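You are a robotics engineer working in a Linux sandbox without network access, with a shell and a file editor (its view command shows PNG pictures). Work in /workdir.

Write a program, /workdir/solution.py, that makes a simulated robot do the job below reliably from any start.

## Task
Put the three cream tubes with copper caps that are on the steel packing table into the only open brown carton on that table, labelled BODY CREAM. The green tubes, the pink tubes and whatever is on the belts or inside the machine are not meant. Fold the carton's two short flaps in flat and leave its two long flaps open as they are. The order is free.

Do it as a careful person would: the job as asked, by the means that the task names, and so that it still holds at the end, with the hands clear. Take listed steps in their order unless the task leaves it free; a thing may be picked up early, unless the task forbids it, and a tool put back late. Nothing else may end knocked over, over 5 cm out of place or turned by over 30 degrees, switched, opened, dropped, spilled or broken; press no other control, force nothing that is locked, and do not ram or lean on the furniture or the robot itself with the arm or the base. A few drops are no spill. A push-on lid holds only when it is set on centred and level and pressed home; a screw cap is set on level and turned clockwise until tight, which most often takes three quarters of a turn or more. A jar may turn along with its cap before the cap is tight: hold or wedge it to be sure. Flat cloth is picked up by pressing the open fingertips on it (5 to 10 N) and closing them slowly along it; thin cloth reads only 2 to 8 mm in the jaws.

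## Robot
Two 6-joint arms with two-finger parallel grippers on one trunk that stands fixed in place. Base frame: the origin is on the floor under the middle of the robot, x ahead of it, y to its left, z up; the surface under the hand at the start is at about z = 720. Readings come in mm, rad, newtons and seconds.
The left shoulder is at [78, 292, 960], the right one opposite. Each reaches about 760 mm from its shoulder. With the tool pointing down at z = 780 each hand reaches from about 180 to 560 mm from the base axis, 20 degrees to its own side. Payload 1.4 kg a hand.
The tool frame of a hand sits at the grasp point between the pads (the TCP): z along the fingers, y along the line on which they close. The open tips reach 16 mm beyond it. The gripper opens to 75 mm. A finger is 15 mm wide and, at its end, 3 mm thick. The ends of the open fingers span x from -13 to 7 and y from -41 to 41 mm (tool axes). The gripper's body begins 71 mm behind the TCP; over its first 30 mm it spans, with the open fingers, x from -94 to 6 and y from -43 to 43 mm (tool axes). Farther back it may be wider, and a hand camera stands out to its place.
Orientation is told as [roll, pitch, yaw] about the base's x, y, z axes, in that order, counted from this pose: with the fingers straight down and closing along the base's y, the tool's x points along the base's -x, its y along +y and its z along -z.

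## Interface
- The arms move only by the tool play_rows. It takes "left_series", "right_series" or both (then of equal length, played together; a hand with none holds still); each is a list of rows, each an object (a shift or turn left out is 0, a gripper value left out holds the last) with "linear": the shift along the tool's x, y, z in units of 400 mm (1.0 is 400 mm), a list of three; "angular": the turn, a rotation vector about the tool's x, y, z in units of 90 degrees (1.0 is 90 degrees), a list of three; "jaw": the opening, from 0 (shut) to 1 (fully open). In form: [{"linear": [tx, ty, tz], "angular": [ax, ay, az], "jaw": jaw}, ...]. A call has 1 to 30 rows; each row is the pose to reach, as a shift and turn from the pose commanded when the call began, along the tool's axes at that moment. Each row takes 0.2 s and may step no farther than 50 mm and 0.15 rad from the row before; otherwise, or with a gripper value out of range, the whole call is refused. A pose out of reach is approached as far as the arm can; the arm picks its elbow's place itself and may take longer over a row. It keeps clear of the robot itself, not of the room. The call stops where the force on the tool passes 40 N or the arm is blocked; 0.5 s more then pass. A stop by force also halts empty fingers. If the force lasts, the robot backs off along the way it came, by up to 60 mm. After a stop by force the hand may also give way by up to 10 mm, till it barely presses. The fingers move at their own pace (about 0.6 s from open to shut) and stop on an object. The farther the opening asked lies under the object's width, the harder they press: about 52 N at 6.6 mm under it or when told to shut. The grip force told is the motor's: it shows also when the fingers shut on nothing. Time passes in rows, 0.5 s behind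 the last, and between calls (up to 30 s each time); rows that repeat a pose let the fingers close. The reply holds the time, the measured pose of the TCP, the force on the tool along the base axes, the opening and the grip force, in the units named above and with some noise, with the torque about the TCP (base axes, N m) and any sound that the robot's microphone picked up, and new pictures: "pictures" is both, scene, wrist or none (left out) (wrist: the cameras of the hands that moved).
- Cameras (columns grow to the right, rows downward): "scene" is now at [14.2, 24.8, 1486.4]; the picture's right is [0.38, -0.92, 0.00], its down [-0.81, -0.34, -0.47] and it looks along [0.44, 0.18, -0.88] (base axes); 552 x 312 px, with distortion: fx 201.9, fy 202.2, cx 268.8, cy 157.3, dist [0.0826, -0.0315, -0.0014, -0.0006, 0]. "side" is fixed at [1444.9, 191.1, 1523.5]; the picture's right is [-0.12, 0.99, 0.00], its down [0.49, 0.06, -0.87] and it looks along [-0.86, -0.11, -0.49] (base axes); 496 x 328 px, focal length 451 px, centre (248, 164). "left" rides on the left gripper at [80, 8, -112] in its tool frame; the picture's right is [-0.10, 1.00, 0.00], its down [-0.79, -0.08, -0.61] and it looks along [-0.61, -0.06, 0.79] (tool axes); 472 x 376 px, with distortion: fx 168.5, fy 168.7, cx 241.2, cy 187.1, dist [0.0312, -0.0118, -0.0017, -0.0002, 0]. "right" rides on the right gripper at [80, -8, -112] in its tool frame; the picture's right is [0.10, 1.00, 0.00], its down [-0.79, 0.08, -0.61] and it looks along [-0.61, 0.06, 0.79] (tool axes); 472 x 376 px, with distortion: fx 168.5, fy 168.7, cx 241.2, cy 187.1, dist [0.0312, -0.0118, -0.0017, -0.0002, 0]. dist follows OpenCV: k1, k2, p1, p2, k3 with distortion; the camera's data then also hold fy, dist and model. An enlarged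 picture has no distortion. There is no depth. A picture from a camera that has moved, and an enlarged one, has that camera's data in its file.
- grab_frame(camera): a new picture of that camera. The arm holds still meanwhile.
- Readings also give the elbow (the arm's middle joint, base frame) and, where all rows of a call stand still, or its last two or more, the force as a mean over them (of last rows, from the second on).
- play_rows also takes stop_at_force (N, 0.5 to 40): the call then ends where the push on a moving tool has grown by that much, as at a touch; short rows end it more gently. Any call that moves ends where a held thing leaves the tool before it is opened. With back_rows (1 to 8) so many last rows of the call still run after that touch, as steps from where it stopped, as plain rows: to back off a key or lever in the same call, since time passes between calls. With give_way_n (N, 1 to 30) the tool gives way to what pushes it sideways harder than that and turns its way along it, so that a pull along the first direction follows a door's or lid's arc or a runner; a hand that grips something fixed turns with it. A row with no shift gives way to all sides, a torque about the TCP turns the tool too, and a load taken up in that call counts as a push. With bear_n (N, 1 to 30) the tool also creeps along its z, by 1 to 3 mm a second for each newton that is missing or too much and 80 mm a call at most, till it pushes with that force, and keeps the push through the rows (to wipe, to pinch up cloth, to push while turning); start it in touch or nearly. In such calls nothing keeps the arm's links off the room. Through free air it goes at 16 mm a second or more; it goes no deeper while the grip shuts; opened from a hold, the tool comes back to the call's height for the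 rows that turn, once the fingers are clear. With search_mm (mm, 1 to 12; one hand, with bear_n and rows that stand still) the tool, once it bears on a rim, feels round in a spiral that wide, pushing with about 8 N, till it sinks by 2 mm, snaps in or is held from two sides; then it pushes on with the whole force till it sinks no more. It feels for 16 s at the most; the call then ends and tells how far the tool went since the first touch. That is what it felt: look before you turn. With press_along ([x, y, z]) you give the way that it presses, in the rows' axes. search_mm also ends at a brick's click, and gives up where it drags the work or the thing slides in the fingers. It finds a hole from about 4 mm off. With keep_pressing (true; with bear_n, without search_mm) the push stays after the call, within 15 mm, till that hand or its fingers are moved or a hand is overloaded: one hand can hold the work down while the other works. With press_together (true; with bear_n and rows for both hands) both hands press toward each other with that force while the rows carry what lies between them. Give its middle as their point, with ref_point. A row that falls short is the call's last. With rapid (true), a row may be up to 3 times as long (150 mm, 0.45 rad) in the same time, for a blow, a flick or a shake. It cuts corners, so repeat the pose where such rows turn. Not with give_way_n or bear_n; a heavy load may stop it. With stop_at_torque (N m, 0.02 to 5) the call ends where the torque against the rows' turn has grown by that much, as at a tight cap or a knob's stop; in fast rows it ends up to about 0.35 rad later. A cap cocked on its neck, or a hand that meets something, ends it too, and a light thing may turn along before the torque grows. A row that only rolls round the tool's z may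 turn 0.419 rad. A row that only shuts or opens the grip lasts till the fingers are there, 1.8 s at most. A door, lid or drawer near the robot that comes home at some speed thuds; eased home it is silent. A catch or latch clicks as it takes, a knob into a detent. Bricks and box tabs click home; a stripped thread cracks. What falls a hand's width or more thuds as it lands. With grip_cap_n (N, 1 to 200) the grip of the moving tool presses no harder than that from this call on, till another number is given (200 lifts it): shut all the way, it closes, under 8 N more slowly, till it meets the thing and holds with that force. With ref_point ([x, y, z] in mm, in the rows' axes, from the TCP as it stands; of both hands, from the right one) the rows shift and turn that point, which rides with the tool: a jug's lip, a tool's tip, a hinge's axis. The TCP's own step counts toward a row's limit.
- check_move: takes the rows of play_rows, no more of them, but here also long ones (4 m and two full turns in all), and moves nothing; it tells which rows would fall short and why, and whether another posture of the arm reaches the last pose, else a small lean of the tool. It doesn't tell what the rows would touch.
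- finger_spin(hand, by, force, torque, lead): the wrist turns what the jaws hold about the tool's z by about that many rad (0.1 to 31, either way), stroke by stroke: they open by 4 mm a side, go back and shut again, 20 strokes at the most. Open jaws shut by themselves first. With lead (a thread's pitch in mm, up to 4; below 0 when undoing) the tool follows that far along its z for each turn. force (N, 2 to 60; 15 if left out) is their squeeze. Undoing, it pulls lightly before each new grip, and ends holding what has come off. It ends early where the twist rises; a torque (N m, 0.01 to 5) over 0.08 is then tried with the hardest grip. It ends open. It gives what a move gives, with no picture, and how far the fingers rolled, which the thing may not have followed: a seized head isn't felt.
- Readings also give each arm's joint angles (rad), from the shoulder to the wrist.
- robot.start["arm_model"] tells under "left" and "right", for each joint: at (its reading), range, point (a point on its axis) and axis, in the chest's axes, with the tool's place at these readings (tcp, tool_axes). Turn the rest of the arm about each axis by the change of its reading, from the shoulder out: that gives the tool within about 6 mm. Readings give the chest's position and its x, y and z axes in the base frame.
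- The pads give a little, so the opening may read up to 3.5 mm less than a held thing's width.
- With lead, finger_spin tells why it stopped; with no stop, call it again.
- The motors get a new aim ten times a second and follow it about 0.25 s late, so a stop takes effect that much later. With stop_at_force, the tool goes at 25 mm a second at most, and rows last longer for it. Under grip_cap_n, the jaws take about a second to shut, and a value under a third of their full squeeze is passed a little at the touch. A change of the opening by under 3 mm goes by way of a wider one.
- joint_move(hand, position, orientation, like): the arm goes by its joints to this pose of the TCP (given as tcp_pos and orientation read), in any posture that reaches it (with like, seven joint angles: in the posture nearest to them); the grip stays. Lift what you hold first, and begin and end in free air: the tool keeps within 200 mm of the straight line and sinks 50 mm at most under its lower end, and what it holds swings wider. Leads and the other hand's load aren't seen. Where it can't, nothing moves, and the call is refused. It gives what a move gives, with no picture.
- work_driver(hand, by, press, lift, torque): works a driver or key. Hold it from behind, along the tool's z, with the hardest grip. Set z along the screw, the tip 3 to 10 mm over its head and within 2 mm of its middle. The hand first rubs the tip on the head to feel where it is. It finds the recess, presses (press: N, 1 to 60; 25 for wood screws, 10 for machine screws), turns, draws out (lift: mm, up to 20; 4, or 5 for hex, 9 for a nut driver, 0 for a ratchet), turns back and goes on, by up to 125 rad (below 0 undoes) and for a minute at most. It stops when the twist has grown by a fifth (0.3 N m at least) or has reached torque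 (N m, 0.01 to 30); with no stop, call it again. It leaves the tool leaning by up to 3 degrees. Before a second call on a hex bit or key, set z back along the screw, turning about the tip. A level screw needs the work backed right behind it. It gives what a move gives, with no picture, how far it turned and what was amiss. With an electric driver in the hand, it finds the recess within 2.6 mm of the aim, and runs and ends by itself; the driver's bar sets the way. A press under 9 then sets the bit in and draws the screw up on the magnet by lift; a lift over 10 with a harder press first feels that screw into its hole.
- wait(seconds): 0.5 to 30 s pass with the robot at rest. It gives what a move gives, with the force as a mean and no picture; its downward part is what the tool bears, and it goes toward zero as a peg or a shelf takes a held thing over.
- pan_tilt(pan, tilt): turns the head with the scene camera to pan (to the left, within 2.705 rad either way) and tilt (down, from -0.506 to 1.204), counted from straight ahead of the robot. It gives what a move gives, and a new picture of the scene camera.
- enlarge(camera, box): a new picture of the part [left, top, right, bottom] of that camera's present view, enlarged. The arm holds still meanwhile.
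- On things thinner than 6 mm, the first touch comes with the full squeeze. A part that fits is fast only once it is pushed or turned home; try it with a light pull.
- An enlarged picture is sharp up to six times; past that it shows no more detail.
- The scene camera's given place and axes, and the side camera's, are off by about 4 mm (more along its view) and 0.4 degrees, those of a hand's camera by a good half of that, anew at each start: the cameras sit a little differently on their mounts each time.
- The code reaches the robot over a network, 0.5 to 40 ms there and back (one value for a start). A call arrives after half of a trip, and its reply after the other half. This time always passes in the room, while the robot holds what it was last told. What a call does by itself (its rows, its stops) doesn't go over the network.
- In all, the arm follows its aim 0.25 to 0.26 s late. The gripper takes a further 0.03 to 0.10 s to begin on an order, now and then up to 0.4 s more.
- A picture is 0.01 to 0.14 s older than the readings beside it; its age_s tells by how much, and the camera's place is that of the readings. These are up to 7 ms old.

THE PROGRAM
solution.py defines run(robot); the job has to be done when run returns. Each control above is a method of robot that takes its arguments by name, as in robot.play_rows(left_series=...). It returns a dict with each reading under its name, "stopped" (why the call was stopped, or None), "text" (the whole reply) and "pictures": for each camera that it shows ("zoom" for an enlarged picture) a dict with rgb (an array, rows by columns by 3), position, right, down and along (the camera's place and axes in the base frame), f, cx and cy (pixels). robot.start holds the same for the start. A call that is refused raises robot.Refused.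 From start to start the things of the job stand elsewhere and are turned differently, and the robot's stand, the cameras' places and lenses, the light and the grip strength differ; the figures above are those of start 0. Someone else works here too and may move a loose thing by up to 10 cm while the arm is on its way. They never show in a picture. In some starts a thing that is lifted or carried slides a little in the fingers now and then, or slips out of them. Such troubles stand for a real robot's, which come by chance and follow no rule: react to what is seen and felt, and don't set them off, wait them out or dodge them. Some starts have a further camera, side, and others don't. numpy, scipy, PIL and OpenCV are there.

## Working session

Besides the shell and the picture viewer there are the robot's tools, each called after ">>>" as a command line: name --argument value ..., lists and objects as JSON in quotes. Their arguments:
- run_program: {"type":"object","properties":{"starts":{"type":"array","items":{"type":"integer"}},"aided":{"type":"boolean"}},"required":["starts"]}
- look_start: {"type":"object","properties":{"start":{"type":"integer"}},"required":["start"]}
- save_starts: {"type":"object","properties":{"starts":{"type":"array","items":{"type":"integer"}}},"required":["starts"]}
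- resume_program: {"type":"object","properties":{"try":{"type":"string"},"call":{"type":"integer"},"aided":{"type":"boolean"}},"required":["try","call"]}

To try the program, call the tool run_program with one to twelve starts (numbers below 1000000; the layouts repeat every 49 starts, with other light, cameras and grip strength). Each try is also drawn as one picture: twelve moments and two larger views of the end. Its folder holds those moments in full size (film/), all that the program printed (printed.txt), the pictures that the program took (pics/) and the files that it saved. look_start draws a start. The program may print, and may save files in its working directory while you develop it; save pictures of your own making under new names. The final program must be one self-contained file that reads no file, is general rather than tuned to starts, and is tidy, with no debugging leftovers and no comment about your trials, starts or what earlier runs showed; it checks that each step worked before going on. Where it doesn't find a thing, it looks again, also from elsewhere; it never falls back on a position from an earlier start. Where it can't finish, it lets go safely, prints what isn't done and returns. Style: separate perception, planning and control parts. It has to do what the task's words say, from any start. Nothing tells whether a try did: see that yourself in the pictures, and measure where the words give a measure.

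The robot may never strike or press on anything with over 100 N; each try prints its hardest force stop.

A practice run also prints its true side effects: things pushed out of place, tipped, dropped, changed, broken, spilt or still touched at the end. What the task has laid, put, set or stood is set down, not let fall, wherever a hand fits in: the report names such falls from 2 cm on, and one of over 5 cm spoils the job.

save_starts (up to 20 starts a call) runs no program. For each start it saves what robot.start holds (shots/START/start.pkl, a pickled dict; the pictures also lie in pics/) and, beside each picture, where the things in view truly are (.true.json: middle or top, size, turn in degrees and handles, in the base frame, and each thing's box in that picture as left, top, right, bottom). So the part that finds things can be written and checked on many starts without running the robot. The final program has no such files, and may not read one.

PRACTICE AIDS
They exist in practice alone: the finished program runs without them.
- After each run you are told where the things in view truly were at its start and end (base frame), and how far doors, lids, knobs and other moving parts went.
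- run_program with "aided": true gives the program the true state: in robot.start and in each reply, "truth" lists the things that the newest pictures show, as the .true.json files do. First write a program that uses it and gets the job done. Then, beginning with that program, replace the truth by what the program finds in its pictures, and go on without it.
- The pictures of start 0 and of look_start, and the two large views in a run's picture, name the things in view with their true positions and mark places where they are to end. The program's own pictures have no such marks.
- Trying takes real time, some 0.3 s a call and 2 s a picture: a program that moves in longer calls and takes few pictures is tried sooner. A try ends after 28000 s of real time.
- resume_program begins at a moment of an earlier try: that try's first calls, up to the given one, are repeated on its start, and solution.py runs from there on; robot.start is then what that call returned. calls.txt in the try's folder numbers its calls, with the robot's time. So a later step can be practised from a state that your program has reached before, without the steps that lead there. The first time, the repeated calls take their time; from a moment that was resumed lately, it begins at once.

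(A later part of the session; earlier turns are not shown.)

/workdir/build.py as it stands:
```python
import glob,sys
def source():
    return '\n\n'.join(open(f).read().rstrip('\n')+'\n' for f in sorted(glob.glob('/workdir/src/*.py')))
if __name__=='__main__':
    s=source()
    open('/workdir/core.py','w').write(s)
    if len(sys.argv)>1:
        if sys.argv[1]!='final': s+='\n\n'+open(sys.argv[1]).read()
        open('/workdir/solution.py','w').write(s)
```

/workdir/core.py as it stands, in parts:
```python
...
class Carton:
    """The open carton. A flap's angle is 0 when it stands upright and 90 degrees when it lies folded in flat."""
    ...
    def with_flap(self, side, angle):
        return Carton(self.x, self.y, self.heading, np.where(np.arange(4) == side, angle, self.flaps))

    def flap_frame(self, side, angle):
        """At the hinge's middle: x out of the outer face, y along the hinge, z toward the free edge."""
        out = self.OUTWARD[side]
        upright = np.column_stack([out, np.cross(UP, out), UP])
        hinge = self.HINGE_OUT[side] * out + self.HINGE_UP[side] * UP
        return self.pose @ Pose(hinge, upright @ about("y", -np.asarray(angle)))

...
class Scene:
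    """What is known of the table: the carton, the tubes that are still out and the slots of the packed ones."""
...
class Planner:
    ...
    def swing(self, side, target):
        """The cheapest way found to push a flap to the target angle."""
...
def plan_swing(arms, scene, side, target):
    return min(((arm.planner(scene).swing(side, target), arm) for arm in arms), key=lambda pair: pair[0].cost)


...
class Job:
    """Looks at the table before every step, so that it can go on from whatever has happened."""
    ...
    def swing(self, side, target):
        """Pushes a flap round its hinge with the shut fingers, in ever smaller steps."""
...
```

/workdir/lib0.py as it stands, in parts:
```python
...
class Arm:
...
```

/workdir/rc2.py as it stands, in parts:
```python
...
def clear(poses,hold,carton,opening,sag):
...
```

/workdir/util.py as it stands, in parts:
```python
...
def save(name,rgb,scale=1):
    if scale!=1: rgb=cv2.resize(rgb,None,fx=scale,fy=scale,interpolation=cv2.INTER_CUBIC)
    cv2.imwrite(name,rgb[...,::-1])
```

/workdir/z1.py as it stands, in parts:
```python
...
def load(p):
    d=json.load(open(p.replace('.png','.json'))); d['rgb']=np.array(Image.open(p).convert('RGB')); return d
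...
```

View /workdir/v/m356.png

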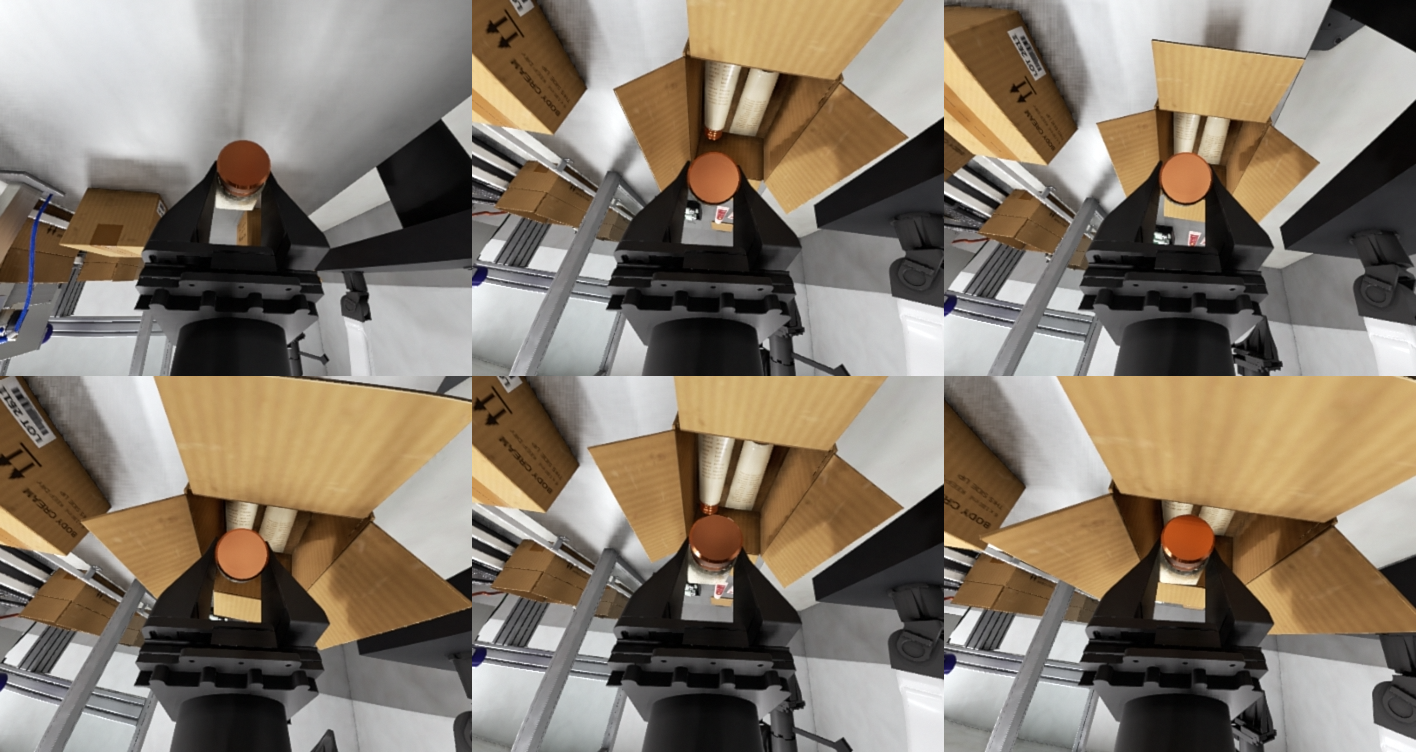

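```bash
cd /workdir && ls shots | wc -l; ls shots/$(ls shots | head -1); sed -n 1,40p lib0.py; cat > z3.py <<'E'
import pickle,sys,glob,json,numpy as np,core as S
class R: pass
seen=set(); k=int(sys.argv[1])
for d in sorted(glob.glob('shots/*'),key=lambda d:int(d.split('/')[1])):
    n=int(d.split('/')[1])
    if n%49 in seen: continue
    tr=[t for f in glob.glob(d+'/**/*.true.json',recursive=True) for t in (lambda j: j if isinstance(j,list) else j.get('things',[]))(json.load(open(f)))]
    c=[t for t in tr if t['name']=='cardboard carton']
    if not c: continue
    seen.add(n%49)
    if len(seen)%2!=k: continue
    if len(seen)<3: print(c[0])
    r=R(); r.start=pickle.load(open(d+'/start.pkl','rb')); arms=[S.Arm(r,s) for s in('left','right')]
    x,y=c[0]['centre'][:2]; h=np.radians([v for kk,v in c[0].items() if 'turn' in kk or 'yaw' in kk][0]); out=[]
    for side in(2,3):
        for short in(-35,90):
            ca=S.Carton(x,y,h,np.radians([short,short,-35,-35])).with_flap(side,np.radians(-52))
            out.append(round(S.plan_swing(arms,S.Scene(ca,[],[]),side,np.radians(-35))[0].cost))
    print(n,x,y,round(np.degrees(h)),out,flush=True)
E
(OMP_NUM_THREADS=1 timeout 500 python3 z3.py 0 > a.out 2>&1 &  OMP_NUM_THREADS=1 timeout 500 python3 z3.py 1 > b.out 2>&1; wait); cat a.out b.out | cut -c1-250
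```

```text
48
pics
start.pkl
import numpy as np, pickle
from scipy.spatial.transform import Rotation as Rot
DOWN=np.diag([-1.,1,-1])
def unit(v): v=np.asarray(v,float); return v/np.linalg.norm(v)
def rot(v): return Rot.from_rotvec(v).as_matrix()
def rotvec(R): return Rot.from_matrix(R).as_rotvec()
def Rof(rpy): return Rot.from_euler('xyz',rpy).as_matrix()@DOWN
def rpy_of(R): return Rot.from_matrix(R@DOWN).as_euler('xyz')
def rz(a): return rot([0,0,a])
def signed(a,b,ax): return np.arctan2(np.dot(np.cross(a,b),ax),np.dot(a,b)-np.dot(a,ax)*np.dot(b,ax))
class Kin:
    def __init__(s,m,chest):
        keep=[0,1,3,4,5,6]
        s.at=np.array(m['at'])[keep]; s.range=np.array(m['range'])[keep]
        s.pt=np.array(m['point'])[keep]+chest; s.ax=np.array([unit(m['axis'][i]) for i in keep])
        s.tcp=np.array(m['tcp'])+chest; s.R=Rot.from_matrix(np.array(m['tool_axes']).T).as_matrix()
    def fk(s,q):
        R=np.eye(3); t=np.zeros(3); pts=[];axs=[]
        for i in range(6):
            p=R@s.pt[i]+t; a=R@s.ax[i]; pts.append(p); axs.append(a)
            D=rot(a*(q[i]-s.at[i])); R=D@R; t=D@(t-p)+p
        return R@s.tcp+t,R@s.R,np.array(pts),np.array(axs)
    def ik(s,p,R,q=None):
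        q=s.at.copy() if q is None else np.array(q,float)
        for it in range(60):
            pp,RR,pts,axs=s.fk(q)
            e=np.r_[p-pp,200*rotvec(R@RR.T)]
            if np.linalg.norm(e)<0.05: return q
            J=np.vstack([np.cross(axs,pp-pts).T,200*axs.T])
            dq=np.linalg.solve(J.T@J+25*np.eye(6),J.T@e); dq*=min(1,0.4/np.abs(dq).max())
            q=np.clip(q+dq,s.range[:,0],s.range[:,1])
        return None
class Arm:
    def __init__(s,robot,side,log):
        s.robot=robot; s.side=side; s.log=log; s.last=robot.start
        s.kin=Kin(robot.start['arm_model'][side],np.array(robot.start['chest position'])) if 'arm_model' in robot.start else None
        s.p,s.R=s.pose()
    def g(s,k): return s.last[s.side+'_'+k]
    def pose(s): return np.array(s.g('tcp_pos')),Rof(s.g('orientation'))
    def note(s,r,tag):
{'name': 'cardboard carton', 'centre': [457.0, 103.0, 777.0], 'size': [190.0, 142.0, 113.0], 'yaw': -75.0, 'tilt': 0, 'foot_top_z': [720.0, 833.0], 'box': [231, 169, 313, 252]}
1 457.0 103.0 -75 [35, 34, 8, 8]
3 367.0 122.0 -23 [6, 6, 7, 7]
5 524.0 27.0 -84 [232, 232, 8, 8]
7 538.0 25.0 66 [7, 7, 36, 31]
9 460.0 109.0 -88 [97, 97, 8, 8]
11 474.0 62.0 143 [7, 7, 8, 8]
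13 401.0 175.0 85 [9, 9, 32, 32]
15 496.0 160.0 29 [7, 7, 10, 10]
17 470.0 125.0 160 [8, 8, 7, 7]
19 492.0 144.0 -16 [7, 7, 7, 7]
21 450.0 108.0 136 [6, 6, 9, 9]
23 453.0 95.0 3 [7, 7, 7, 7]
25 366.0 50.0 -107 [13, 13, 7, 7]
27 397.0 60.0 -48 [8, 8, 6, 6]
29 485.0 126.0 60 [9, 9, 21, 21]
31 371.0 34.0 78 [8, 8, 16, 16]
34 450.0 78.0 16 [7, 7, 7, 7]
36 468.0 34.0 -40 [9, 9, 7, 7]
38 430.0 65.0 -8 [7, 7, 8, 8]
40 480.0 -17.0 -179 [7, 7, 7, 7]
42 425.0 16.0 -101 [31, 31, 7, 7]
44 475.0 45.0 47 [8, 8, 12, 12]
46 442.0 81.0 -138 [9, 9, 9, 9]
48 532.0 39.0 8 [7, 7, 7, 7]
{'name': 'cardboard carton', 'centre': [506.0, 96.0, 777.0], 'size': [190.0, 142.0, 113.0], 'yaw': 175.0, 'tilt': 0, 'foot_top_z': [720.0, 833.0], 'box': [221, 193, 287, 277]}
0 506.0 96.0 175 [8, 8, 7, 7]
2 413.0 114.0 -159 [7, 7, 7, 7]
4 423.0 54.0 -134 [8, 8, 8, 8]
6 531.0 -6.0 7 [7, 7, 7, 7]
8 428.0 108.0 167 [8, 8, 6, 6]
10 406.0 138.0 -178 [8, 8, 7, 7]
12 409.0 136.0 -104 [24, 24, 8, 8]
14 414.0 112.0 134 [6, 6, 9, 9]
16 529.0 83.0 88 [8, 8, 295, 295]
18 475.0 9.0 -95 [128, 108, 8, 8]
20 440.0 23.0 -2 [7, 7, 7, 7]
22 518.0 14.0 -101 [153, 153, 8, 8]
24 560.0 2.0 44 [9, 9, 18, 18]
26 435.0 91.0 -102 [29, 29, 7, 7]
28 484.0 66.0 -54 [15, 15, 7, 7]
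30 490.0 23.0 -100 [108, 40, 7, 7]
33 444.0 111.0 78 [7, 7, 33, 33]
35 341.0 130.0 -177 [8, 8, 7, 7]
37 428.0 99.0 91 [7, 7, 57, 57]
39 518.0 103.0 146 [7, 7, 10, 10]
41 469.0 79.0 -116 [21, 21, 8, 8]
43 429.0 72.0 175 [8, 8, 7, 7]
45 475.0 86.0 -179 [7, 7, 7, 7]
47 461.0 -15.0 64 [7, 7, 18, 18]
```

```bash
cd /workdir && cat dev_log.py > dev_x4.py; cat >> dev_x4.py <<'E'

N=Counter()
_survey=Job.survey
def survey(self):
    _survey(self)
    if len(self.scene.packed)==3 and not N['done']:
        N['done']=1; side=max((2,3),key=lambda s:self.scene.carton.flap_frame(s,0.0).p[0])
        try: self.swing(side,np.radians(-54))
        except Setback as e: print('Looking HOOK failed',e)
        print(f'Looking HOOK pushed {side} {np.degrees(self.scene.carton.flaps)}')
        _survey(self)
Job.survey=survey
_run2=run
def run(robot):
    N.clear()
    _run2(robot)
E
python3 build.py dev_x4.py
```

```text
(no output)
```

>>> run_program --starts '[299,359,316,312,352,324]'

```text
start 299: the program ran to its end; ended at 324 s after 169 calls; force stops 0; side effects: none; picture: runs/035_start299/film.png
truly, at the start (base frame, mm): body cream tube middle [480.0, 354.0, 730.0], turned 0.0 degrees; cardboard carton middle [524.0, 27.0, 777.0], turned -84.0 degrees; body cream tube middle [420.0, -207.0, 730.0], turned 0.0 degrees; body cream tube middle [560.0, -206.0, 730.0], turned 0.0 degrees; left carton flap middle [512.0, 139.0, 859.0], turned to -35.0 degrees (shut 90.0, open 0.0); right carton flap middle [536.0, -85.0, 859.0], turned to -35.0 degrees (shut 90.0, open 0.0); front carton flap middle [436.0, 17.0, 862.0], turned to -35.0 degrees (shut 90.0, open 0.0); tube cap middle [420.0, -286.0, 740.0], turned 0.0 degrees; back carton flap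 middle [612.0, 37.0, 862.0], turned to -35.0 degrees (shut 90.0, open 0.0); tube cap middle [480.0, 275.0, 740.0], turned 0.0 degrees
truly, at the end (base frame, mm): body cream tube middle [476.0, 30.0, 736.0], turned -176.0 degrees; cardboard carton middle [521.0, 28.0, 777.0], turned -82.0 degrees; body cream tube middle [526.0, 27.0, 745.0], turned -171.0 degrees; body cream tube middle [563.0, 24.0, 736.0], turned -179.0 degrees; left carton flap middle [513.0, 87.0, 831.0], turned to 90.2 degrees (shut 90.0, open 0.0); right carton flap middle [529.0, -31.0, 832.0], turned to 89.3 degrees (shut 90.0, open 0.0); lot card middle [385.0, -610.0, 721.0], turned -90.0 degrees; tube cap middle [388.0, 677.0, 740.0], turned 178.0 degrees; foot balm tube middle [390.0, 756.0, 730.0], turned 178.0 degrees; rubber stamp middle [520.0, -580.0, 759.0], turned -85.0 degrees; ink pad middle [510.0, -695.0, 728.0], turned -90.0 degrees
truly, parts that move: left carton flap turns from 90 (shut) to 0 (open) degrees: -35 at the start, -35 to 90.4 on the way, 90.2 at the end; right carton flap turns from 90 (shut) to 0 (open) degrees: -35 at the start, -35 to 89.4 on the way, 89.3 at the end; front carton flap turns from 90 (shut) to 0 (open) degrees: -35 at the start, -35 to -34.9 on the way, -34.9 at the end; back carton flap turns from 90 (shut) to 0 (open) degrees: -35 at the start, -53.6 to -35 on the way, -40.2 at the end; carton belt button slides from 0 (shut) to 4 (open) mm: -0 at the start, -0 to -0 on the way, -0 at the end; tray belt button slides from 0 (shut) to 4 (open) mm: -0 at the start, -0 to -0 on the way, -0 at the end; belt speed switch turns from -40 (shut) to 40 (open) degrees: -40 at the start, -40 to -40 on the way, -40 at the end; front folder spindle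 knob turns from 0 (shut) to 180 (open) degrees: 0 at the start, 0 to 0 on the way, 0 at the end
Looking HOOK pushed 2 [-35.4 -36.7 -52.4 -35.2]
Done: three tubes packed, both short flaps folded in.

start 359: the program ran to its end; ended at 400 s after 200 calls; force stops 0; side effects: none; picture: runs/035_start359/film.png
truly, at the start (base frame, mm): body cream tube middle [430.0, 304.0, 730.0], turned 0.0 degrees; cardboard carton middle [529.0, 83.0, 777.0], turned 88.0 degrees; body cream tube middle [370.0, -257.0, 730.0], turned 0.0 degrees; body cream tube middle [510.0, -256.0, 730.0], turned 0.0 degrees; left carton flap middle [524.0, -30.0, 859.0], turned to -35.0 degrees (shut 90.0, open 0.0); right carton flap middle [534.0, 196.0, 859.0], turned to -35.0 degrees (shut 90.0, open 0.0); back carton flap middle [440.0, 86.0, 862.0], turned to -35.0 degrees (shut 90.0, open 0.0); tube cap middle [430.0, 225.0, 740.0], turned 0.0 degrees; front carton flap middle [618.0, 79.0, 862.0], turned to -35.0 degrees (shut 90.0, open 0.0); tube cap middle [370.0, -336.0, 740.0], turned 0.0 degrees
truly, at the end (base frame, mm): body cream tube middle [561.0, 89.0, 736.0], turned 1.0 degrees; cardboard carton middle [527.0, 82.0, 777.0], turned 88.0 degrees; body cream tube middle [508.0, 90.0, 736.0], turned 6.0 degrees; body cream tube middle [544.0, 94.0, 756.0], turned -8.0 degrees; left carton flap middle [525.0, 22.0, 831.0], turned to 91.6 degrees (shut 90.0, open 0.0); right carton flap middle [530.0, 142.0, 830.0], turned to 92.8 degrees (shut 90.0, open 0.0); tube cap middle [338.0, 627.0, 740.0], turned 178.0 degrees; lot card middle [335.0, -660.0, 721.0], turned -90.0 degrees; foot balm tube middle [340.0, 706.0, 730.0], turned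 178.0 degrees; rubber stamp middle [470.0, -630.0, 759.0], turned -85.0 degrees; foot balm tube middle [410.0, 704.0, 730.0], turned -6.0 degrees; tube cap middle [418.0, 783.0, 740.0], turned -6.0 degrees; ink pad middle [460.0, -745.0, 728.0], turned -90.0 degrees; tube cap middle [538.0, 629.0, 755.0], turned 90.0 degrees
truly, parts that move: left carton flap turns from 90 (shut) to 0 (open) degrees: -35 at the start, -82.2 to 91.7 on the way, 91.6 at the end; right carton flap turns from 90 (shut) to 0 (open) degrees: -35 at the start, -35 to 93.1 on the way, 92.8 at the end; back carton flap turns from 90 (shut) to 0 (open) degrees: -35 at the start, -35 to -34.9 on the way, -35 at the end; front carton flap turns from 90 (shut) to 0 (open) degrees: -35 at the start, -54.5 to -35 on the way, -54.3 at the end; front folder spindle knob turns from 0 (shut) to 180 (open) degrees: 0 at the start, 0 to 0 on the way, 0 at the end; front carton flap turns from 90 (shut) to 0 (open) degrees: -35 at the start, -54.5 to -35 on the way, -54.3 at the end; front carton flap turns from 90 (shut) to 0 (open) degrees: -8 at the start, -8 to -8 on the way, -8 at the end; carton belt button slides from 0 (shut) to 4 (open) mm: -0 at the start, -0 to -0 on the way, -0 at the end
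Looking HOOK pushed 2 [-81.8 -36.1 -53.1 -36. ]
Done: three tubes packed, both short flaps folded in.

start 316: the program ran to its end; ended at 428 s after 207 calls; force stops 0; side effects: none; picture: runs/035_start316/film.png
truly, at the start (base frame, mm): body cream tube middle [480.0, 354.0, 730.0], turned 0.0 degrees; cardboard carton middle [518.0, 14.0, 777.0], turned -101.0 degrees; body cream tube middle [420.0, -207.0, 730.0], turned 0.0 degrees; body cream tube middle [560.0, -206.0, 730.0], turned 0.0 degrees; left carton flap middle [540.0, 124.0, 859.0], turned to -35.0 degrees (shut 90.0, open 0.0); right carton flap middle [496.0, -97.0, 859.0], turned to -35.0 degrees (shut 90.0, open 0.0); front carton flap middle [431.0, 31.0, 862.0], turned to -35.0 degrees (shut 90.0, open 0.0); tube cap middle [420.0, -286.0, 740.0], turned 0.0 degrees; back carton flap middle [605.0, -4.0, 862.0], turned to -35.0 degrees (shut 90.0, open 0.0); tube cap middle [480.0, 275.0, 740.0], turned 0.0 degrees; tube cap middle [560.0, -285.0, 740.0], turned 0.0 degrees
truly, at the end (base frame, mm): body cream tube middle [555.0, 16.0, 736.0], turned -8.0 degrees; cardboard carton middle [517.0, 14.0, 777.0], turned -102.0 degrees; body cream tube middle [505.0, 24.0, 736.0], turned 0.0 degrees; body cream tube middle [529.0, 15.0, 759.0], turned -169.0 degrees; left carton flap middle [530.0, 73.0, 832.0], turned to 89.4 degrees (shut 90.0, open 0.0); right carton flap middle [505.0, -44.0, 831.0], turned to 91.3 degrees (shut 90.0, open 0.0); lot card middle [385.0, -610.0, 721.0], turned -90.0 degrees; tube cap middle [388.0, 677.0, 740.0], turned 178.0 degrees; foot balm tube middle [390.0, 756.0, 730.0], turned 178.0 degrees; rubber stamp middle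 [520.0, -580.0, 759.0], turned -85.0 degrees; ink pad middle [510.0, -695.0, 728.0], turned -90.0 degrees
truly, parts that move: left carton flap turns from 90 (shut) to 0 (open) degrees: -35 at the start, -35 to 89.7 on the way, 89.4 at the end; right carton flap turns from 90 (shut) to 0 (open) degrees: -35 at the start, -79 to 91.4 on the way, 91.3 at the end; front carton flap turns from 90 (shut) to 0 (open) degrees: -35 at the start, -35 to -34.9 on the way, -34.9 at the end; back carton flap turns from 90 (shut) to 0 (open) degrees: -35 at the start, -52.4 to -35 on the way, -36.5 at the end; carton belt button slides from 0 (shut) to 4 (open) mm: -0 at the start, -0 to -0 on the way, -0 at the end; tray belt button slides from 0 (shut) to 4 (open) mm: -0 at the start, -0 to -0 on the way, -0 at the end; belt speed switch turns from -40 (shut) to 40 (open) degrees: -40 at the start, -40 to -40 on the way, -40 at the end; tube belt button slides from 0 (shut) to 4 (open) mm: -0 at the start, -0 to -0 on the way, -0 at the end
Looking again: the tube slipped out of the right hand
Looking HOOK pushed 3 [-35.4 -80.3 -35.3 -51.5]
Done: three tubes packed, both short flaps folded in.

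start 312: the program ran to its end; ended at 307 s after 172 calls; force stops 0; side effects: none; picture: runs/035_start312/film.png
truly, at the start (base frame, mm): body cream tube middle [430.0, 304.0, 730.0], turned 0.0 degrees; cardboard carton middle [475.0, 9.0, 777.0], turned -95.0 degrees; body cream tube middle [370.0, -257.0, 730.0], turned 0.0 degrees; body cream tube middle [510.0, -256.0, 730.0], turned 0.0 degrees; left carton flap middle [486.0, 121.0, 859.0], turned to -35.0 degrees (shut 90.0, open 0.0); right carton flap middle [464.0, -103.0, 859.0], turned to -35.0 degrees (shut 90.0, open 0.0); front carton flap middle [387.0, 17.0, 862.0], turned to -35.0 degrees (shut 90.0, open 0.0); back carton flap middle [563.0, 1.0, 862.0], turned to -35.0 degrees (shut 90.0, open 0.0); tube cap middle [370.0, -336.0, 740.0], turned 0.0 degrees; tube cap middle [430.0, 225.0, 740.0], turned 0.0 degrees; tube cap middle [510.0, -335.0, 740.0], turned 0.0 degrees
truly, at the end (base frame, mm): body cream tube middle [458.0, 16.0, 743.0], turned -9.0 degrees; cardboard carton middle [474.0, 9.0, 777.0], turned -96.0 degrees; body cream tube middle [509.0, 6.0, 759.0], turned -3.0 degrees; body cream tube middle [502.0, 0.0, 736.0], turned 175.0 degrees; left carton flap middle [481.0, 69.0, 832.0], turned to 89.0 degrees (shut 90.0, open 0.0); right carton flap middle [468.0, -50.0, 830.0], turned to 92.5 degrees (shut 90.0, open 0.0); tube cap middle [338.0, 627.0, 740.0], turned 178.0 degrees; lot card middle [335.0, -660.0, 721.0], turned -90.0 degrees; foot balm tube middle [340.0, 706.0, 730.0], turned 178.0 degrees; rubber stamp middle [470.0, -630.0, 759.0], turned -85.0 degrees; foot balm tube middle [410.0, 704.0, 730.0], turned -6.0 degrees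; tube cap middle [538.0, 629.0, 755.0], turned 90.0 degrees; ink pad middle [460.0, -745.0, 728.0], turned -90.0 degrees; tube cap middle [418.0, 783.0, 740.0], turned -6.0 degrees
truly, parts that move: left carton flap turns from 90 (shut) to 0 (open) degrees: -35 at the start, -35 to 89.2 on the way, 89 at the end; right carton flap turns from 90 (shut) to 0 (open) degrees: -35 at the start, -35 to 92.6 on the way, 92.5 at the end; front carton flap turns from 90 (shut) to 0 (open) degrees: -35 at the start, -35 to -34.9 on the way, -34.9 at the end; back carton flap turns from 90 (shut) to 0 (open) degrees: -35 at the start, -52.8 to -35 on the way, -39.8 at the end; carton belt button slides from 0 (shut) to 4 (open) mm: -0 at the start, -0 to -0 on the way, -0 at the end; tray belt button slides from 0 (shut) to 4 (open) mm: -0 at the start, -0 to -0 on the way, -0 at the end; belt speed switch turns from -40 (shut) to 40 (open) degrees: -40 at the start, -40 to -40 on the way, -40 at the end; front folder spindle knob turns from 0 (shut) to 180 (open) degrees: 0 at the start, 0 to 0 on the way, 0 at the end
Looking HOOK pushed 3 [-36.2 -36.6 -35.5 -53.2]
Done: three tubes packed, both short flaps folded in.

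start 352: the program ran to its end; ended at 425 s after 197 calls; force stops 0; side effects: none; picture: runs/035_start352/film.png
truly, at the start (base frame, mm): body cream tube middle [430.0, 354.0, 730.0], turned 0.0 degrees; cardboard carton middle [460.0, 109.0, 777.0], turned -88.0 degrees; body cream tube middle [370.0, -207.0, 730.0], turned 0.0 degrees; body cream tube middle [510.0, -206.0, 730.0], turned 0.0 degrees; left carton flap middle [457.0, 222.0, 859.0], turned to -35.0 degrees (shut 90.0, open 0.0); right carton flap middle [464.0, -4.0, 859.0], turned to -35.0 degrees (shut 90.0, open 0.0); front carton flap middle [371.0, 106.0, 862.0], turned to -35.0 degrees (shut 90.0, open 0.0); back carton flap middle [549.0, 112.0, 862.0], turned to -35.0 degrees (shut 90.0, open 0.0); tube cap middle [430.0, 275.0, 740.0], turned 0.0 degrees; tube cap middle [370.0, -286.0, 740.0], turned 0.0 degrees; tube cap middle [510.0, -285.0, 740.0], turned 0.0 degrees
truly, at the end (base frame, mm): body cream tube middle [493.0, 102.0, 736.0], turned -178.0 degrees; cardboard carton middle [464.0, 108.0, 777.0], turned -90.0 degrees; body cream tube middle [447.0, 108.0, 736.0], turned 4.0 degrees; body cream tube middle [502.0, 108.0, 759.0], turned 8.0 degrees; left carton flap middle [464.0, 168.0, 830.0], turned to 93.1 degrees (shut 90.0, open 0.0); right carton flap middle [464.0, 48.0, 831.0], turned to 90.2 degrees (shut 90.0, open 0.0); lot card middle [335.0, -610.0, 721.0], turned -90.0 degrees; tube cap middle [338.0, 677.0, 740.0], turned 178.0 degrees; rubber stamp middle [470.0, -580.0, 759.0], turned -85.0 degrees; foot balm tube middle [340.0, 756.0, 730.0], turned 178.0 degrees; ink pad middle [460.0, -695.0, 728.0], turned -90.0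 degrees; foot balm tube middle [410.0, 754.0, 730.0], turned -6.0 degrees
truly, parts that move: left carton flap turns from 90 (shut) to 0 (open) degrees: -35 at the start, -35 to 93.3 on the way, 93.1 at the end; right carton flap turns from 90 (shut) to 0 (open) degrees: -35 at the start, -81.3 to 90.3 on the way, 90.2 at the end; front carton flap turns from 90 (shut) to 0 (open) degrees: -35 at the start, -35.2 to -35 on the way, -35 at the end; back carton flap turns from 90 (shut) to 0 (open) degrees: -35 at the start, -52.1 to -35 on the way, -38.6 at the end; carton belt button slides from 0 (shut) to 4 (open) mm: -0 at the start, -0 to -0 on the way, -0 at the end; tray belt button slides from 0 (shut) to 4 (open) mm: -0 at the start, -0 to -0 on the way, -0 at the end; belt speed switch turns from -40 (shut) to 40 (open) degrees: -40 at the start, -40 to -40 on the way, -40 at the end; tube belt button slides from 0 (shut) to 4 (open) mm: -0 at the start, -0 to -0 on the way, -0 at the end
Looking again: the carton may have been moved
Looking HOOK pushed 2 [-81.3 -36.4 -52.4 -35.6]
Done: three tubes packed, both short flaps folded in.

start 324: the program ran to its end; ended at 478 s after 225 calls; force stops 0; side effects: none; picture: runs/035_start324/film.png
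truly, at the start (base frame, mm): body cream tube middle [580.0, 304.0, 730.0], turned 0.0 degrees; cardboard carton middle [490.0, 23.0, 777.0], turned -100.0 degrees; body cream tube middle [520.0, -257.0, 730.0], turned 0.0 degrees; body cream tube middle [660.0, -256.0, 730.0], turned 0.0 degrees; left carton flap middle [510.0, 134.0, 859.0], turned to -35.0 degrees (shut 90.0, open 0.0); right carton flap middle [470.0, -88.0, 859.0], turned to -35.0 degrees (shut 90.0, open 0.0); front carton flap middle [403.0, 39.0, 862.0], turned to -35.0 degrees (shut 90.0, open 0.0); back carton flap middle [577.0, 7.0, 862.0], turned to -35.0 degrees (shut 90.0, open 0.0); tube cap middle [488.0, 627.0, 740.0], turned 178.0 degrees; tube cap middle [520.0, -336.0, 740.0], turned 0.0 degrees; foot balm tube middle [490.0, 706.0, 730.0], turned 178.0 degrees
truly, at the end (base frame, mm): body cream tube middle [511.0, 16.0, 736.0], turned 167.0 degrees; cardboard carton middle [479.0, 30.0, 777.0], turned -103.0 degrees; body cream tube middle [468.0, 41.0, 736.0], turned -9.0 degrees; body cream tube middle [516.0, 22.0, 759.0], turned -5.0 degrees; left carton flap middle [493.0, 89.0, 831.0], turned to 90.1 degrees (shut 90.0, open 0.0); right carton flap middle [465.0, -28.0, 832.0], turned to 89.3 degrees (shut 90.0, open 0.0); tube cap middle [488.0, 627.0, 740.0], turned 178.0 degrees; lot card middle [485.0, -660.0, 721.0], turned -90.0 degrees; foot balm tube middle [490.0, 706.0, 730.0], turned 178.0 degrees
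truly, parts that move: left carton flap turns from 90 (shut) to 0 (open) degrees: -35 at the start, -35 to 90.3 on the way, 90.1 at the end; right carton flap turns from 90 (shut) to 0 (open) degrees: -35 at the start, -79.3 to 89.4 on the way, 89.3 at the end; front carton flap turns from 90 (shut) to 0 (open) degrees: -35 at the start, -35 to -34.8 on the way, -34.8 at the end; back carton flap turns from 90 (shut) to 0 (open) degrees: -35 at the start, -77.6 to -35 on the way, -77.6 at the end; carton belt button slides from 0 (shut) to 4 (open) mm: -0 at the start, -0 to -0 on the way, -0 at the end; tray belt button slides from 0 (shut) to 4 (open) mm: -0 at the start, -0 to -0 on the way, -0 at the end; belt speed switch turns from -40 (shut) to 40 (open) degrees: -40 at the start, -40 to -40 on the way, -40 at the end
Looking again: the tube slipped out of the left hand
Looking HOOK pushed 3 [-36.2 -79.7 -35.5 -51.9]
Looking again: the carton is not where it was
Looking again: the carton is not where it was
Not done: a long flap is not as it was (-77 degrees from upright)
```

```bash
cd /workdir && for s in 359 324; do echo == $s; sed -n '/HOOK/,$p' runs/035_start$s/trace.txt | awk '/^SWINGPLAN side [01] to 92/{if(!($0 in seen)){seen[$0]=1;print};next}{print}' | grep -v "tube \[" | { if [ $s = 359 ]; then grep "HOOK\|^SURVEY\|^SWING\|^Looking\|bias .0.  *0"; else sed -n '/side 3 to/,$p' | tail -62; fi; } | cut -c1-165; done
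```

```text
== 359
Looking HOOK pushed 2 [-81.8 -36.1 -53.1 -36. ]
SURVEY carton [532.9  78.3] -92.4 flaps [-82.1 -36.2 -53.3 -35.8] loose [] packed [(28, 0, 0), (9, 32, 0), (10, 68, 0)] (2.6s)
SWINGPLAN side 2 to -36 left cost 331 
SWINGPLAN side 0 to 92 right cost 14 (1.8s)
SWINGPLAN side 1 to 92 left cost 3 (1.4s)
SURVEY carton [532.5  78.6] -92.5 flaps [-82.2  93.6 -53.9 -35.8] loose [] packed [(28, 0, 0), (9, 32, 0), (10, 68, 0)] (2.7s)
SWINGPLAN side 2 to -36 left cost 339 
SWINGPLAN side 0 to 92 right cost 14 (2.6s)
SURVEY carton [531.3  77.9] -92.3 flaps [ 91.   93.3 -54.2 -34.6] loose [] packed [(28, 0, 0), (9, 32, 0), (10, 68, 0)] (2.5s)
SWINGPLAN side 2 to -36 left cost 339 
SWINGPLAN side 2 to -36 left cost 339 (1.1s)
SURVEY carton [529.4  77.5] -92.0 flaps [ 91.1  93.4 -38.4 -35.6] loose [] packed [(28, 0, 0), (9, 32, 0), (10, 68, 0)] (2.1s)
== 324
   #58 carton [489.5  26.8] 79.4 flaps [ 91.1 -27.8 -35.2 -52.3] +-[1.  0.9] bias [-5.4 -0.4  7.7  0.7 -4.1 -1.2] sup 0.82/114 
      push_flap right t=363.0 p=[474.2 -55.5 895.1] lag=[ 1.   2.3 -2.9] o=0.0  
   #59 carton [489.5  26.8] 79.4 flaps [ 91.2  31.5 -35.  -52.3] +-[1.2 1.2] bias [-4.4  0.5  7.8  1.4 -4.3 -1.1] sup 0.89/102 
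      push_flap right t=365.7 p=[480.3 -25.9 867.2] lag=[ 0.4  1.6 -4.3] o=0.0  
   #60 carton [489.5  26.8] 79.4 flaps [ 91.2  71.9 -34.8 -52.2] +-[1.3 2. ] bias [-3.2  1.7  8.2  1.5 -3.7 -1.1] sup 0.93/96 
      push_flap right t=367.4 p=[482.7 -21.3 859.8] lag=[-0.2  0.9 -4.7] o=0.0  
   #61 carton [489.5  26.8] 79.4 flaps [ 91.   83.  -35.  -52.2] +-[1.2 2.6] bias [-3.1  2.   7.9  1.4 -3.4 -1.2] sup 0.93/96 
      push_flap right t=368.4 p=[483.4 -20.6 855.6] lag=[-0.7  1.3 -4.4] o=0.0  
   #62 carton [489.5  26.8] 79.4 flaps [ 90.9  87.2 -35.  -52.3] +-[1.2 2.9] bias [-3.1  1.9  8.4  1.7 -3.3 -1.3] sup 0.93/92 
      push_flap right t=369.4 p=[483.3 -20.  854.6] lag=[-0.5  0.8 -4.8] o=0.0  
   #63 carton [489.5  26.8] 79.4 flaps [ 90.9  89.5 -35.  -52.3] +-[1.2 3. ] bias [-2.7  2.2  7.9  1.5 -3.3 -1.3] sup 0.92/92 
      withdraw right t=371.0 p=[480.1 -22.4 895.8] lag=[1.3 1.4 9. ] o=0.0  
      travel right t=376.3 p=[ 199.1 -516.8 1024.5] lag=[-1.8 -1.   3.4] o=0.0  
   #65 carton [488.6  26.5] 79.4 flaps [ 90.8  89.8 -35.1 -52.7] +-[1.8 1.9] bias [ 0.   0.  -5.1  0.   0.   0. ] sup 0.88/146 
SURVEY carton [488.6  26.5] 79.4 flaps [ 90.8  89.8 -35.1 -52.7] loose [] packed [(-25, 0, 0), (1, 18, 1), (-28, 40, 1)] (3.3s)
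SWINGPLAN side 3 to -37 right cost 34 (1.7s)
SWINGPLAN side 3 to -37 right cost 34 (1.7s)
      swing right t=384.3 p=[ 201.7 -519.3 1016.7] lag=[-1.7 -0.7  3.3] o=0.0  
      travel right t=392.0 p=[615.  -84.7 857.4] lag=[-4.7  2.8 -7.4] o=0.0  
   #66 carton [488.6  26.5] 79.4 flaps [ 90.8  89.7 -35.1 -61.3] +-[1.3 1.6] bias [-6.2 -3.1  5.9 -2.6 -1.3  4. ] sup 0.55/44 
Looking again: the carton is not where it was
      travel right t=399.7 p=[ 203.5 -521.1 1019.5] lag=[-3.5  1.1  0.5] o=0.0  
   #68 carton [485.8  28.8] 78.4 flaps [ 90.5  89.6 -35.1 -53.3] +-[1.8 1.9] bias [ 0.   0.  -3.7  0.   0.   0. ] sup 0.89/149 
SURVEY carton [485.8  28.8] 78.4 flaps [ 90.5  89.6 -35.1 -53.3] loose [] packed [(-25, 0, 0), (1, 18, 1), (-28, 40, 1)] (3.1s)
SWINGPLAN side 3 to -37 right cost 33 
SWINGPLAN side 3 to -37 right cost 33 
      swing right t=406.1 p=[ 202.7 -521.6 1019.5] lag=[-2.7  1.6  0.5] o=0.0  
      travel right t=413.7 p=[611.2 -84.  856.9] lag=[-4.1  3.1 -7.3] o=0.0  
   #69 carton [485.8  28.8] 78.4 flaps [ 89.9  89.6 -35.1  95.6] +-[1.1 1.7] bias [-2.1  1.2  3.7  4.7 -3.6  1.9] sup 0.77/35 
   #69 carton [485.8  28.8] 78.4 flaps [ 89.9  89.6 -35.1  95.6] +-[1.1 1.7] bias [-2.1  1.2  3.7  4.7 -3.6  1.9] sup 0.77/35 
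      travel right t=421.8 p=[ 200.6 -520.2 1022.9] lag=[-2.7  1.4  0.8] o=0.0  
   #71 carton [481.6  32.2] 77.3 flaps [ 89.8  89.1 -34.9 -65.6] +-[1.8 1.9] bias [ 0.   0.  -2.1  0.   0.   0. ] sup 0.89/149 
   #71 carton [481.6  32.2] 77.3 flaps [ 89.8  89.1 -34.9 -65.6] +-[1.8 1.9] bias [ 0.   0.  -2.1  0.   0.   0. ] sup 0.89/149 (1.2s)
SURVEY carton [481.6  32.2] 77.3 flaps [ 89.8  89.1 -34.9 -65.6] loose [] packed [(-25, 0, 0), (1, 18, 1), (-28, 40, 1)] (3.0s)
SWINGPLAN side 3 to -37 right cost 39 (1.2s)
SWINGPLAN side 3 to -37 right cost 39 (1.2s)
      swing right t=428.5 p=[ 202.6 -521.1 1019.3] lag=[-2.6  1.1  0.7] o=0.0  
      travel right t=435.2 p=[610.9 -88.2 846.7] lag=[-2.2  2.6 -5. ] o=0.0  
   #72 carton [481.6  32.2] 77.3 flaps [ 90.   89.2 -34.9 -69. ] +-[1.1 1.7] bias [ -9.5 -16.9  10.1   4.4  -2.6   0.4] sup 0.64/51 
   adapted cost 35 
      swing right t=438.3 p=[610.8 -50.6 836.4] lag=[-1.2  2.2 -7.1] o=0.0  
   #73 carton [481.7  32.2] 77.3 flaps [ 89.6  89.1 -34.9  94.8] +-[1.  1.7] bias [-11.3 -16.2  10.6   3.1  -2.3  -0.4] sup 0.65/24 
   #73 carton [481.7  32.2] 77.3 flaps [ 89.6  89.1 -34.9  94.8] +-[1.  1.7] bias [-11.3 -16.2  10.6   3.1  -2.3  -0.4] sup 0.65/24 
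      withdraw right t=440.4 p=[602.2 -86.8 822.8] lag=[ 1.3 -1.1  7.3] o=0.0  
      travel right t=448.3 p=[ 191.8 -536.9 1029.3] lag=[-3.1  0.7  1.3] o=0.0  
   #75 carton [480.8  32.4] 77.3 flaps [ 89.8  89.  -34.9 -65.8] +-[1.8 1.9] bias [ 0.   0.  -3.1  0.   0.   0. ] sup 0.89/149 
   #75 carton [480.8  32.4] 77.3 flaps [ 89.8  89.  -34.9 -65.8] +-[1.8 1.9] bias [ 0.   0.  -3.1  0.   0.   0. ] sup 0.89/149 (1.7s)
SURVEY carton [480.8  32.4] 77.3 flaps [ 89.8  89.  -34.9 -65.8] loose [] packed [(-25, 0, 0), (1, 18, 1), (-28, 40, 1)] (3.7s)
SWINGPLAN side 3 to -37 right cost 44 (1.2s)
SWINGPLAN side 3 to -37 right cost 44 (1.6s)
      swing right t=456.1 p=[ 202.8 -520.6 1018.5] lag=[-2.8  0.6  1.5] o=0.0  
      travel right t=462.7 p=[606.4 -95.  846.5] lag=[-2.4  4.  -5.6] o=0.0  
   #76 carton [480.8  32.4] 77.3 flaps [ 90.1  88.7 -34.9 -76.4] +-[1.4 1.2] bias [-11.1  -4.3   7.4  -1.5  -4.4   1.8] sup 0.59/51 
   adapted cost 34 
      swing right t=466.7 p=[611.1 -47.1 825.9] lag=[-1.   2.2 -5.5] o=0.0  
   #77 carton [480.8  32.4] 77.3 flaps [ 90.   88.8 -34.9 -76.7] +-[1.4 1.2] bias [-12.8  -4.1   7.9  -1.3  -4.6   1. ] sup 0.53/49 
Looking again: the carton is not where it was
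      withdraw right t=468.8 p=[603.4 -83.1 815.3] lag=[ 0.8 -1.3  7.9] o=0.0  
      travel right t=476.9 p=[ 192.1 -526.2 1026.2] lag=[-3.2  1.9  1.2] o=0.0  
   #79 carton [478.1  33.9] 76.6 flaps [ 90.2  89.4 -35.  -77.2] +-[1.8 1.9] bias [ 0.   0.  -4.1  0.   0.   0. ] sup 0.90/149 
SURVEY carton [478.1  33.9] 76.6 flaps [ 90.2  89.4 -35.  -77.2] loose [] packed [(-25, 0, 0), (1, 18, 1), (-28, 40, 1)] (1.9s)
Not done: a long flap is not as it was (-77 degrees from upright)
```

```bash
cd /workdir && cat > z4.py <<'E'
import pickle,glob,numpy as np,core as S
from PIL import Image
np.set_printoptions(precision=0,suppress=True,linewidth=200)
for d in sorted(glob.glob('runs/03[45]_*'))+sorted(glob.glob('runs/031_*')):
    LOG,MOVES=pickle.load(open(d+'/log.pkl','rb')); out=[]; prev=''
    for e in LOG:
        if 'swing' in e['tag'] and e['tool'] and 'swing' not in prev:
            R=e['tool'][1]; out.append(f"{e['side'][0]}{np.degrees(np.arccos(-R[2,2])):.0f}")
        prev=e['tag']
    print(d[5:],out)
LOG,_=pickle.load(open('runs/035_start324/log.pkl','rb'))
W,H=472,376
m=Image.new('RGB',(W*3,H))
for i,n in enumerate([66,69,73]): m.paste(Image.fromarray(np.asarray(LOG[n]['pic']['rgb'],np.uint8)),(i%3*W,0))
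m.save('v/m324.png')
E
python3 z4.py; ls runs/035_start324/film
```

```text
034_start299 ['l26', 'l20', 'r22']
034_start349 ['r2', 'l8', 'l30', 'l45', 'l48']
034_start350 ['r6', 'l3', 'l21', 'r30', 'r47']
034_start351 ['l1', 'r21', 'l17', 'r50']
034_start355 ['l1', 'l1', 'l5', 'l35', 'l41']
034_start356 ['l1', 'l1', 'l1', 'r22', 'l34', 'r47', 'r93']
034_start358 ['l1', 'l13', 'l40', 'r32', 'l40']
034_start359 ['r15', 'l26', 'l18', 'r46']
035_start299 ['l26', 'l20', 'r22', 'l53']
035_start312 ['r21', 'l18', 'r20', 'r62']
035_start316 ['r5', 'r28', 'l19', 'r45', 'r50']
035_start324 ['r3', 'l24', 'l17', 'r44', 'r88', 'r88', 'r81', 'r82']
035_start352 ['r11', 'r11', 'l12', 'l16', 'r46', 'l34']
035_start359 ['r13', 'l26', 'l17', 'r48', 'l34']
031_start321 ['r16', 'l22']
031_start333 ['l1', 'l44', 'r50', 'r51', 'l3']
031_start334 ['r1', 'r46', 'r2', 'l50']
031_start340 ['r1', 'l22', 'l35']
031_start341 ['r1', 'l17', 'r43']
031_start342 ['l2', 'l44', 'l46']
031_start343 ['l1', 'r43', 'l42']
031_start344 ['l1', 'r12', 'l41', 'r45']
031_start345 ['l1', 'l19', 'r46']
031_start346 ['l3', 'r17', 'r47']
031_start347 ['r1', 'l15', 'r47']
031_start348 ['l20', 'r22']
00_0s.png
01_42s.png
02_80s.png
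03_99s.png
04_116s.png
05_169s.png
06_199s.png
07_251s.png
08_302s.png
09_357s.png
10_421s.png
11_478s.png
```

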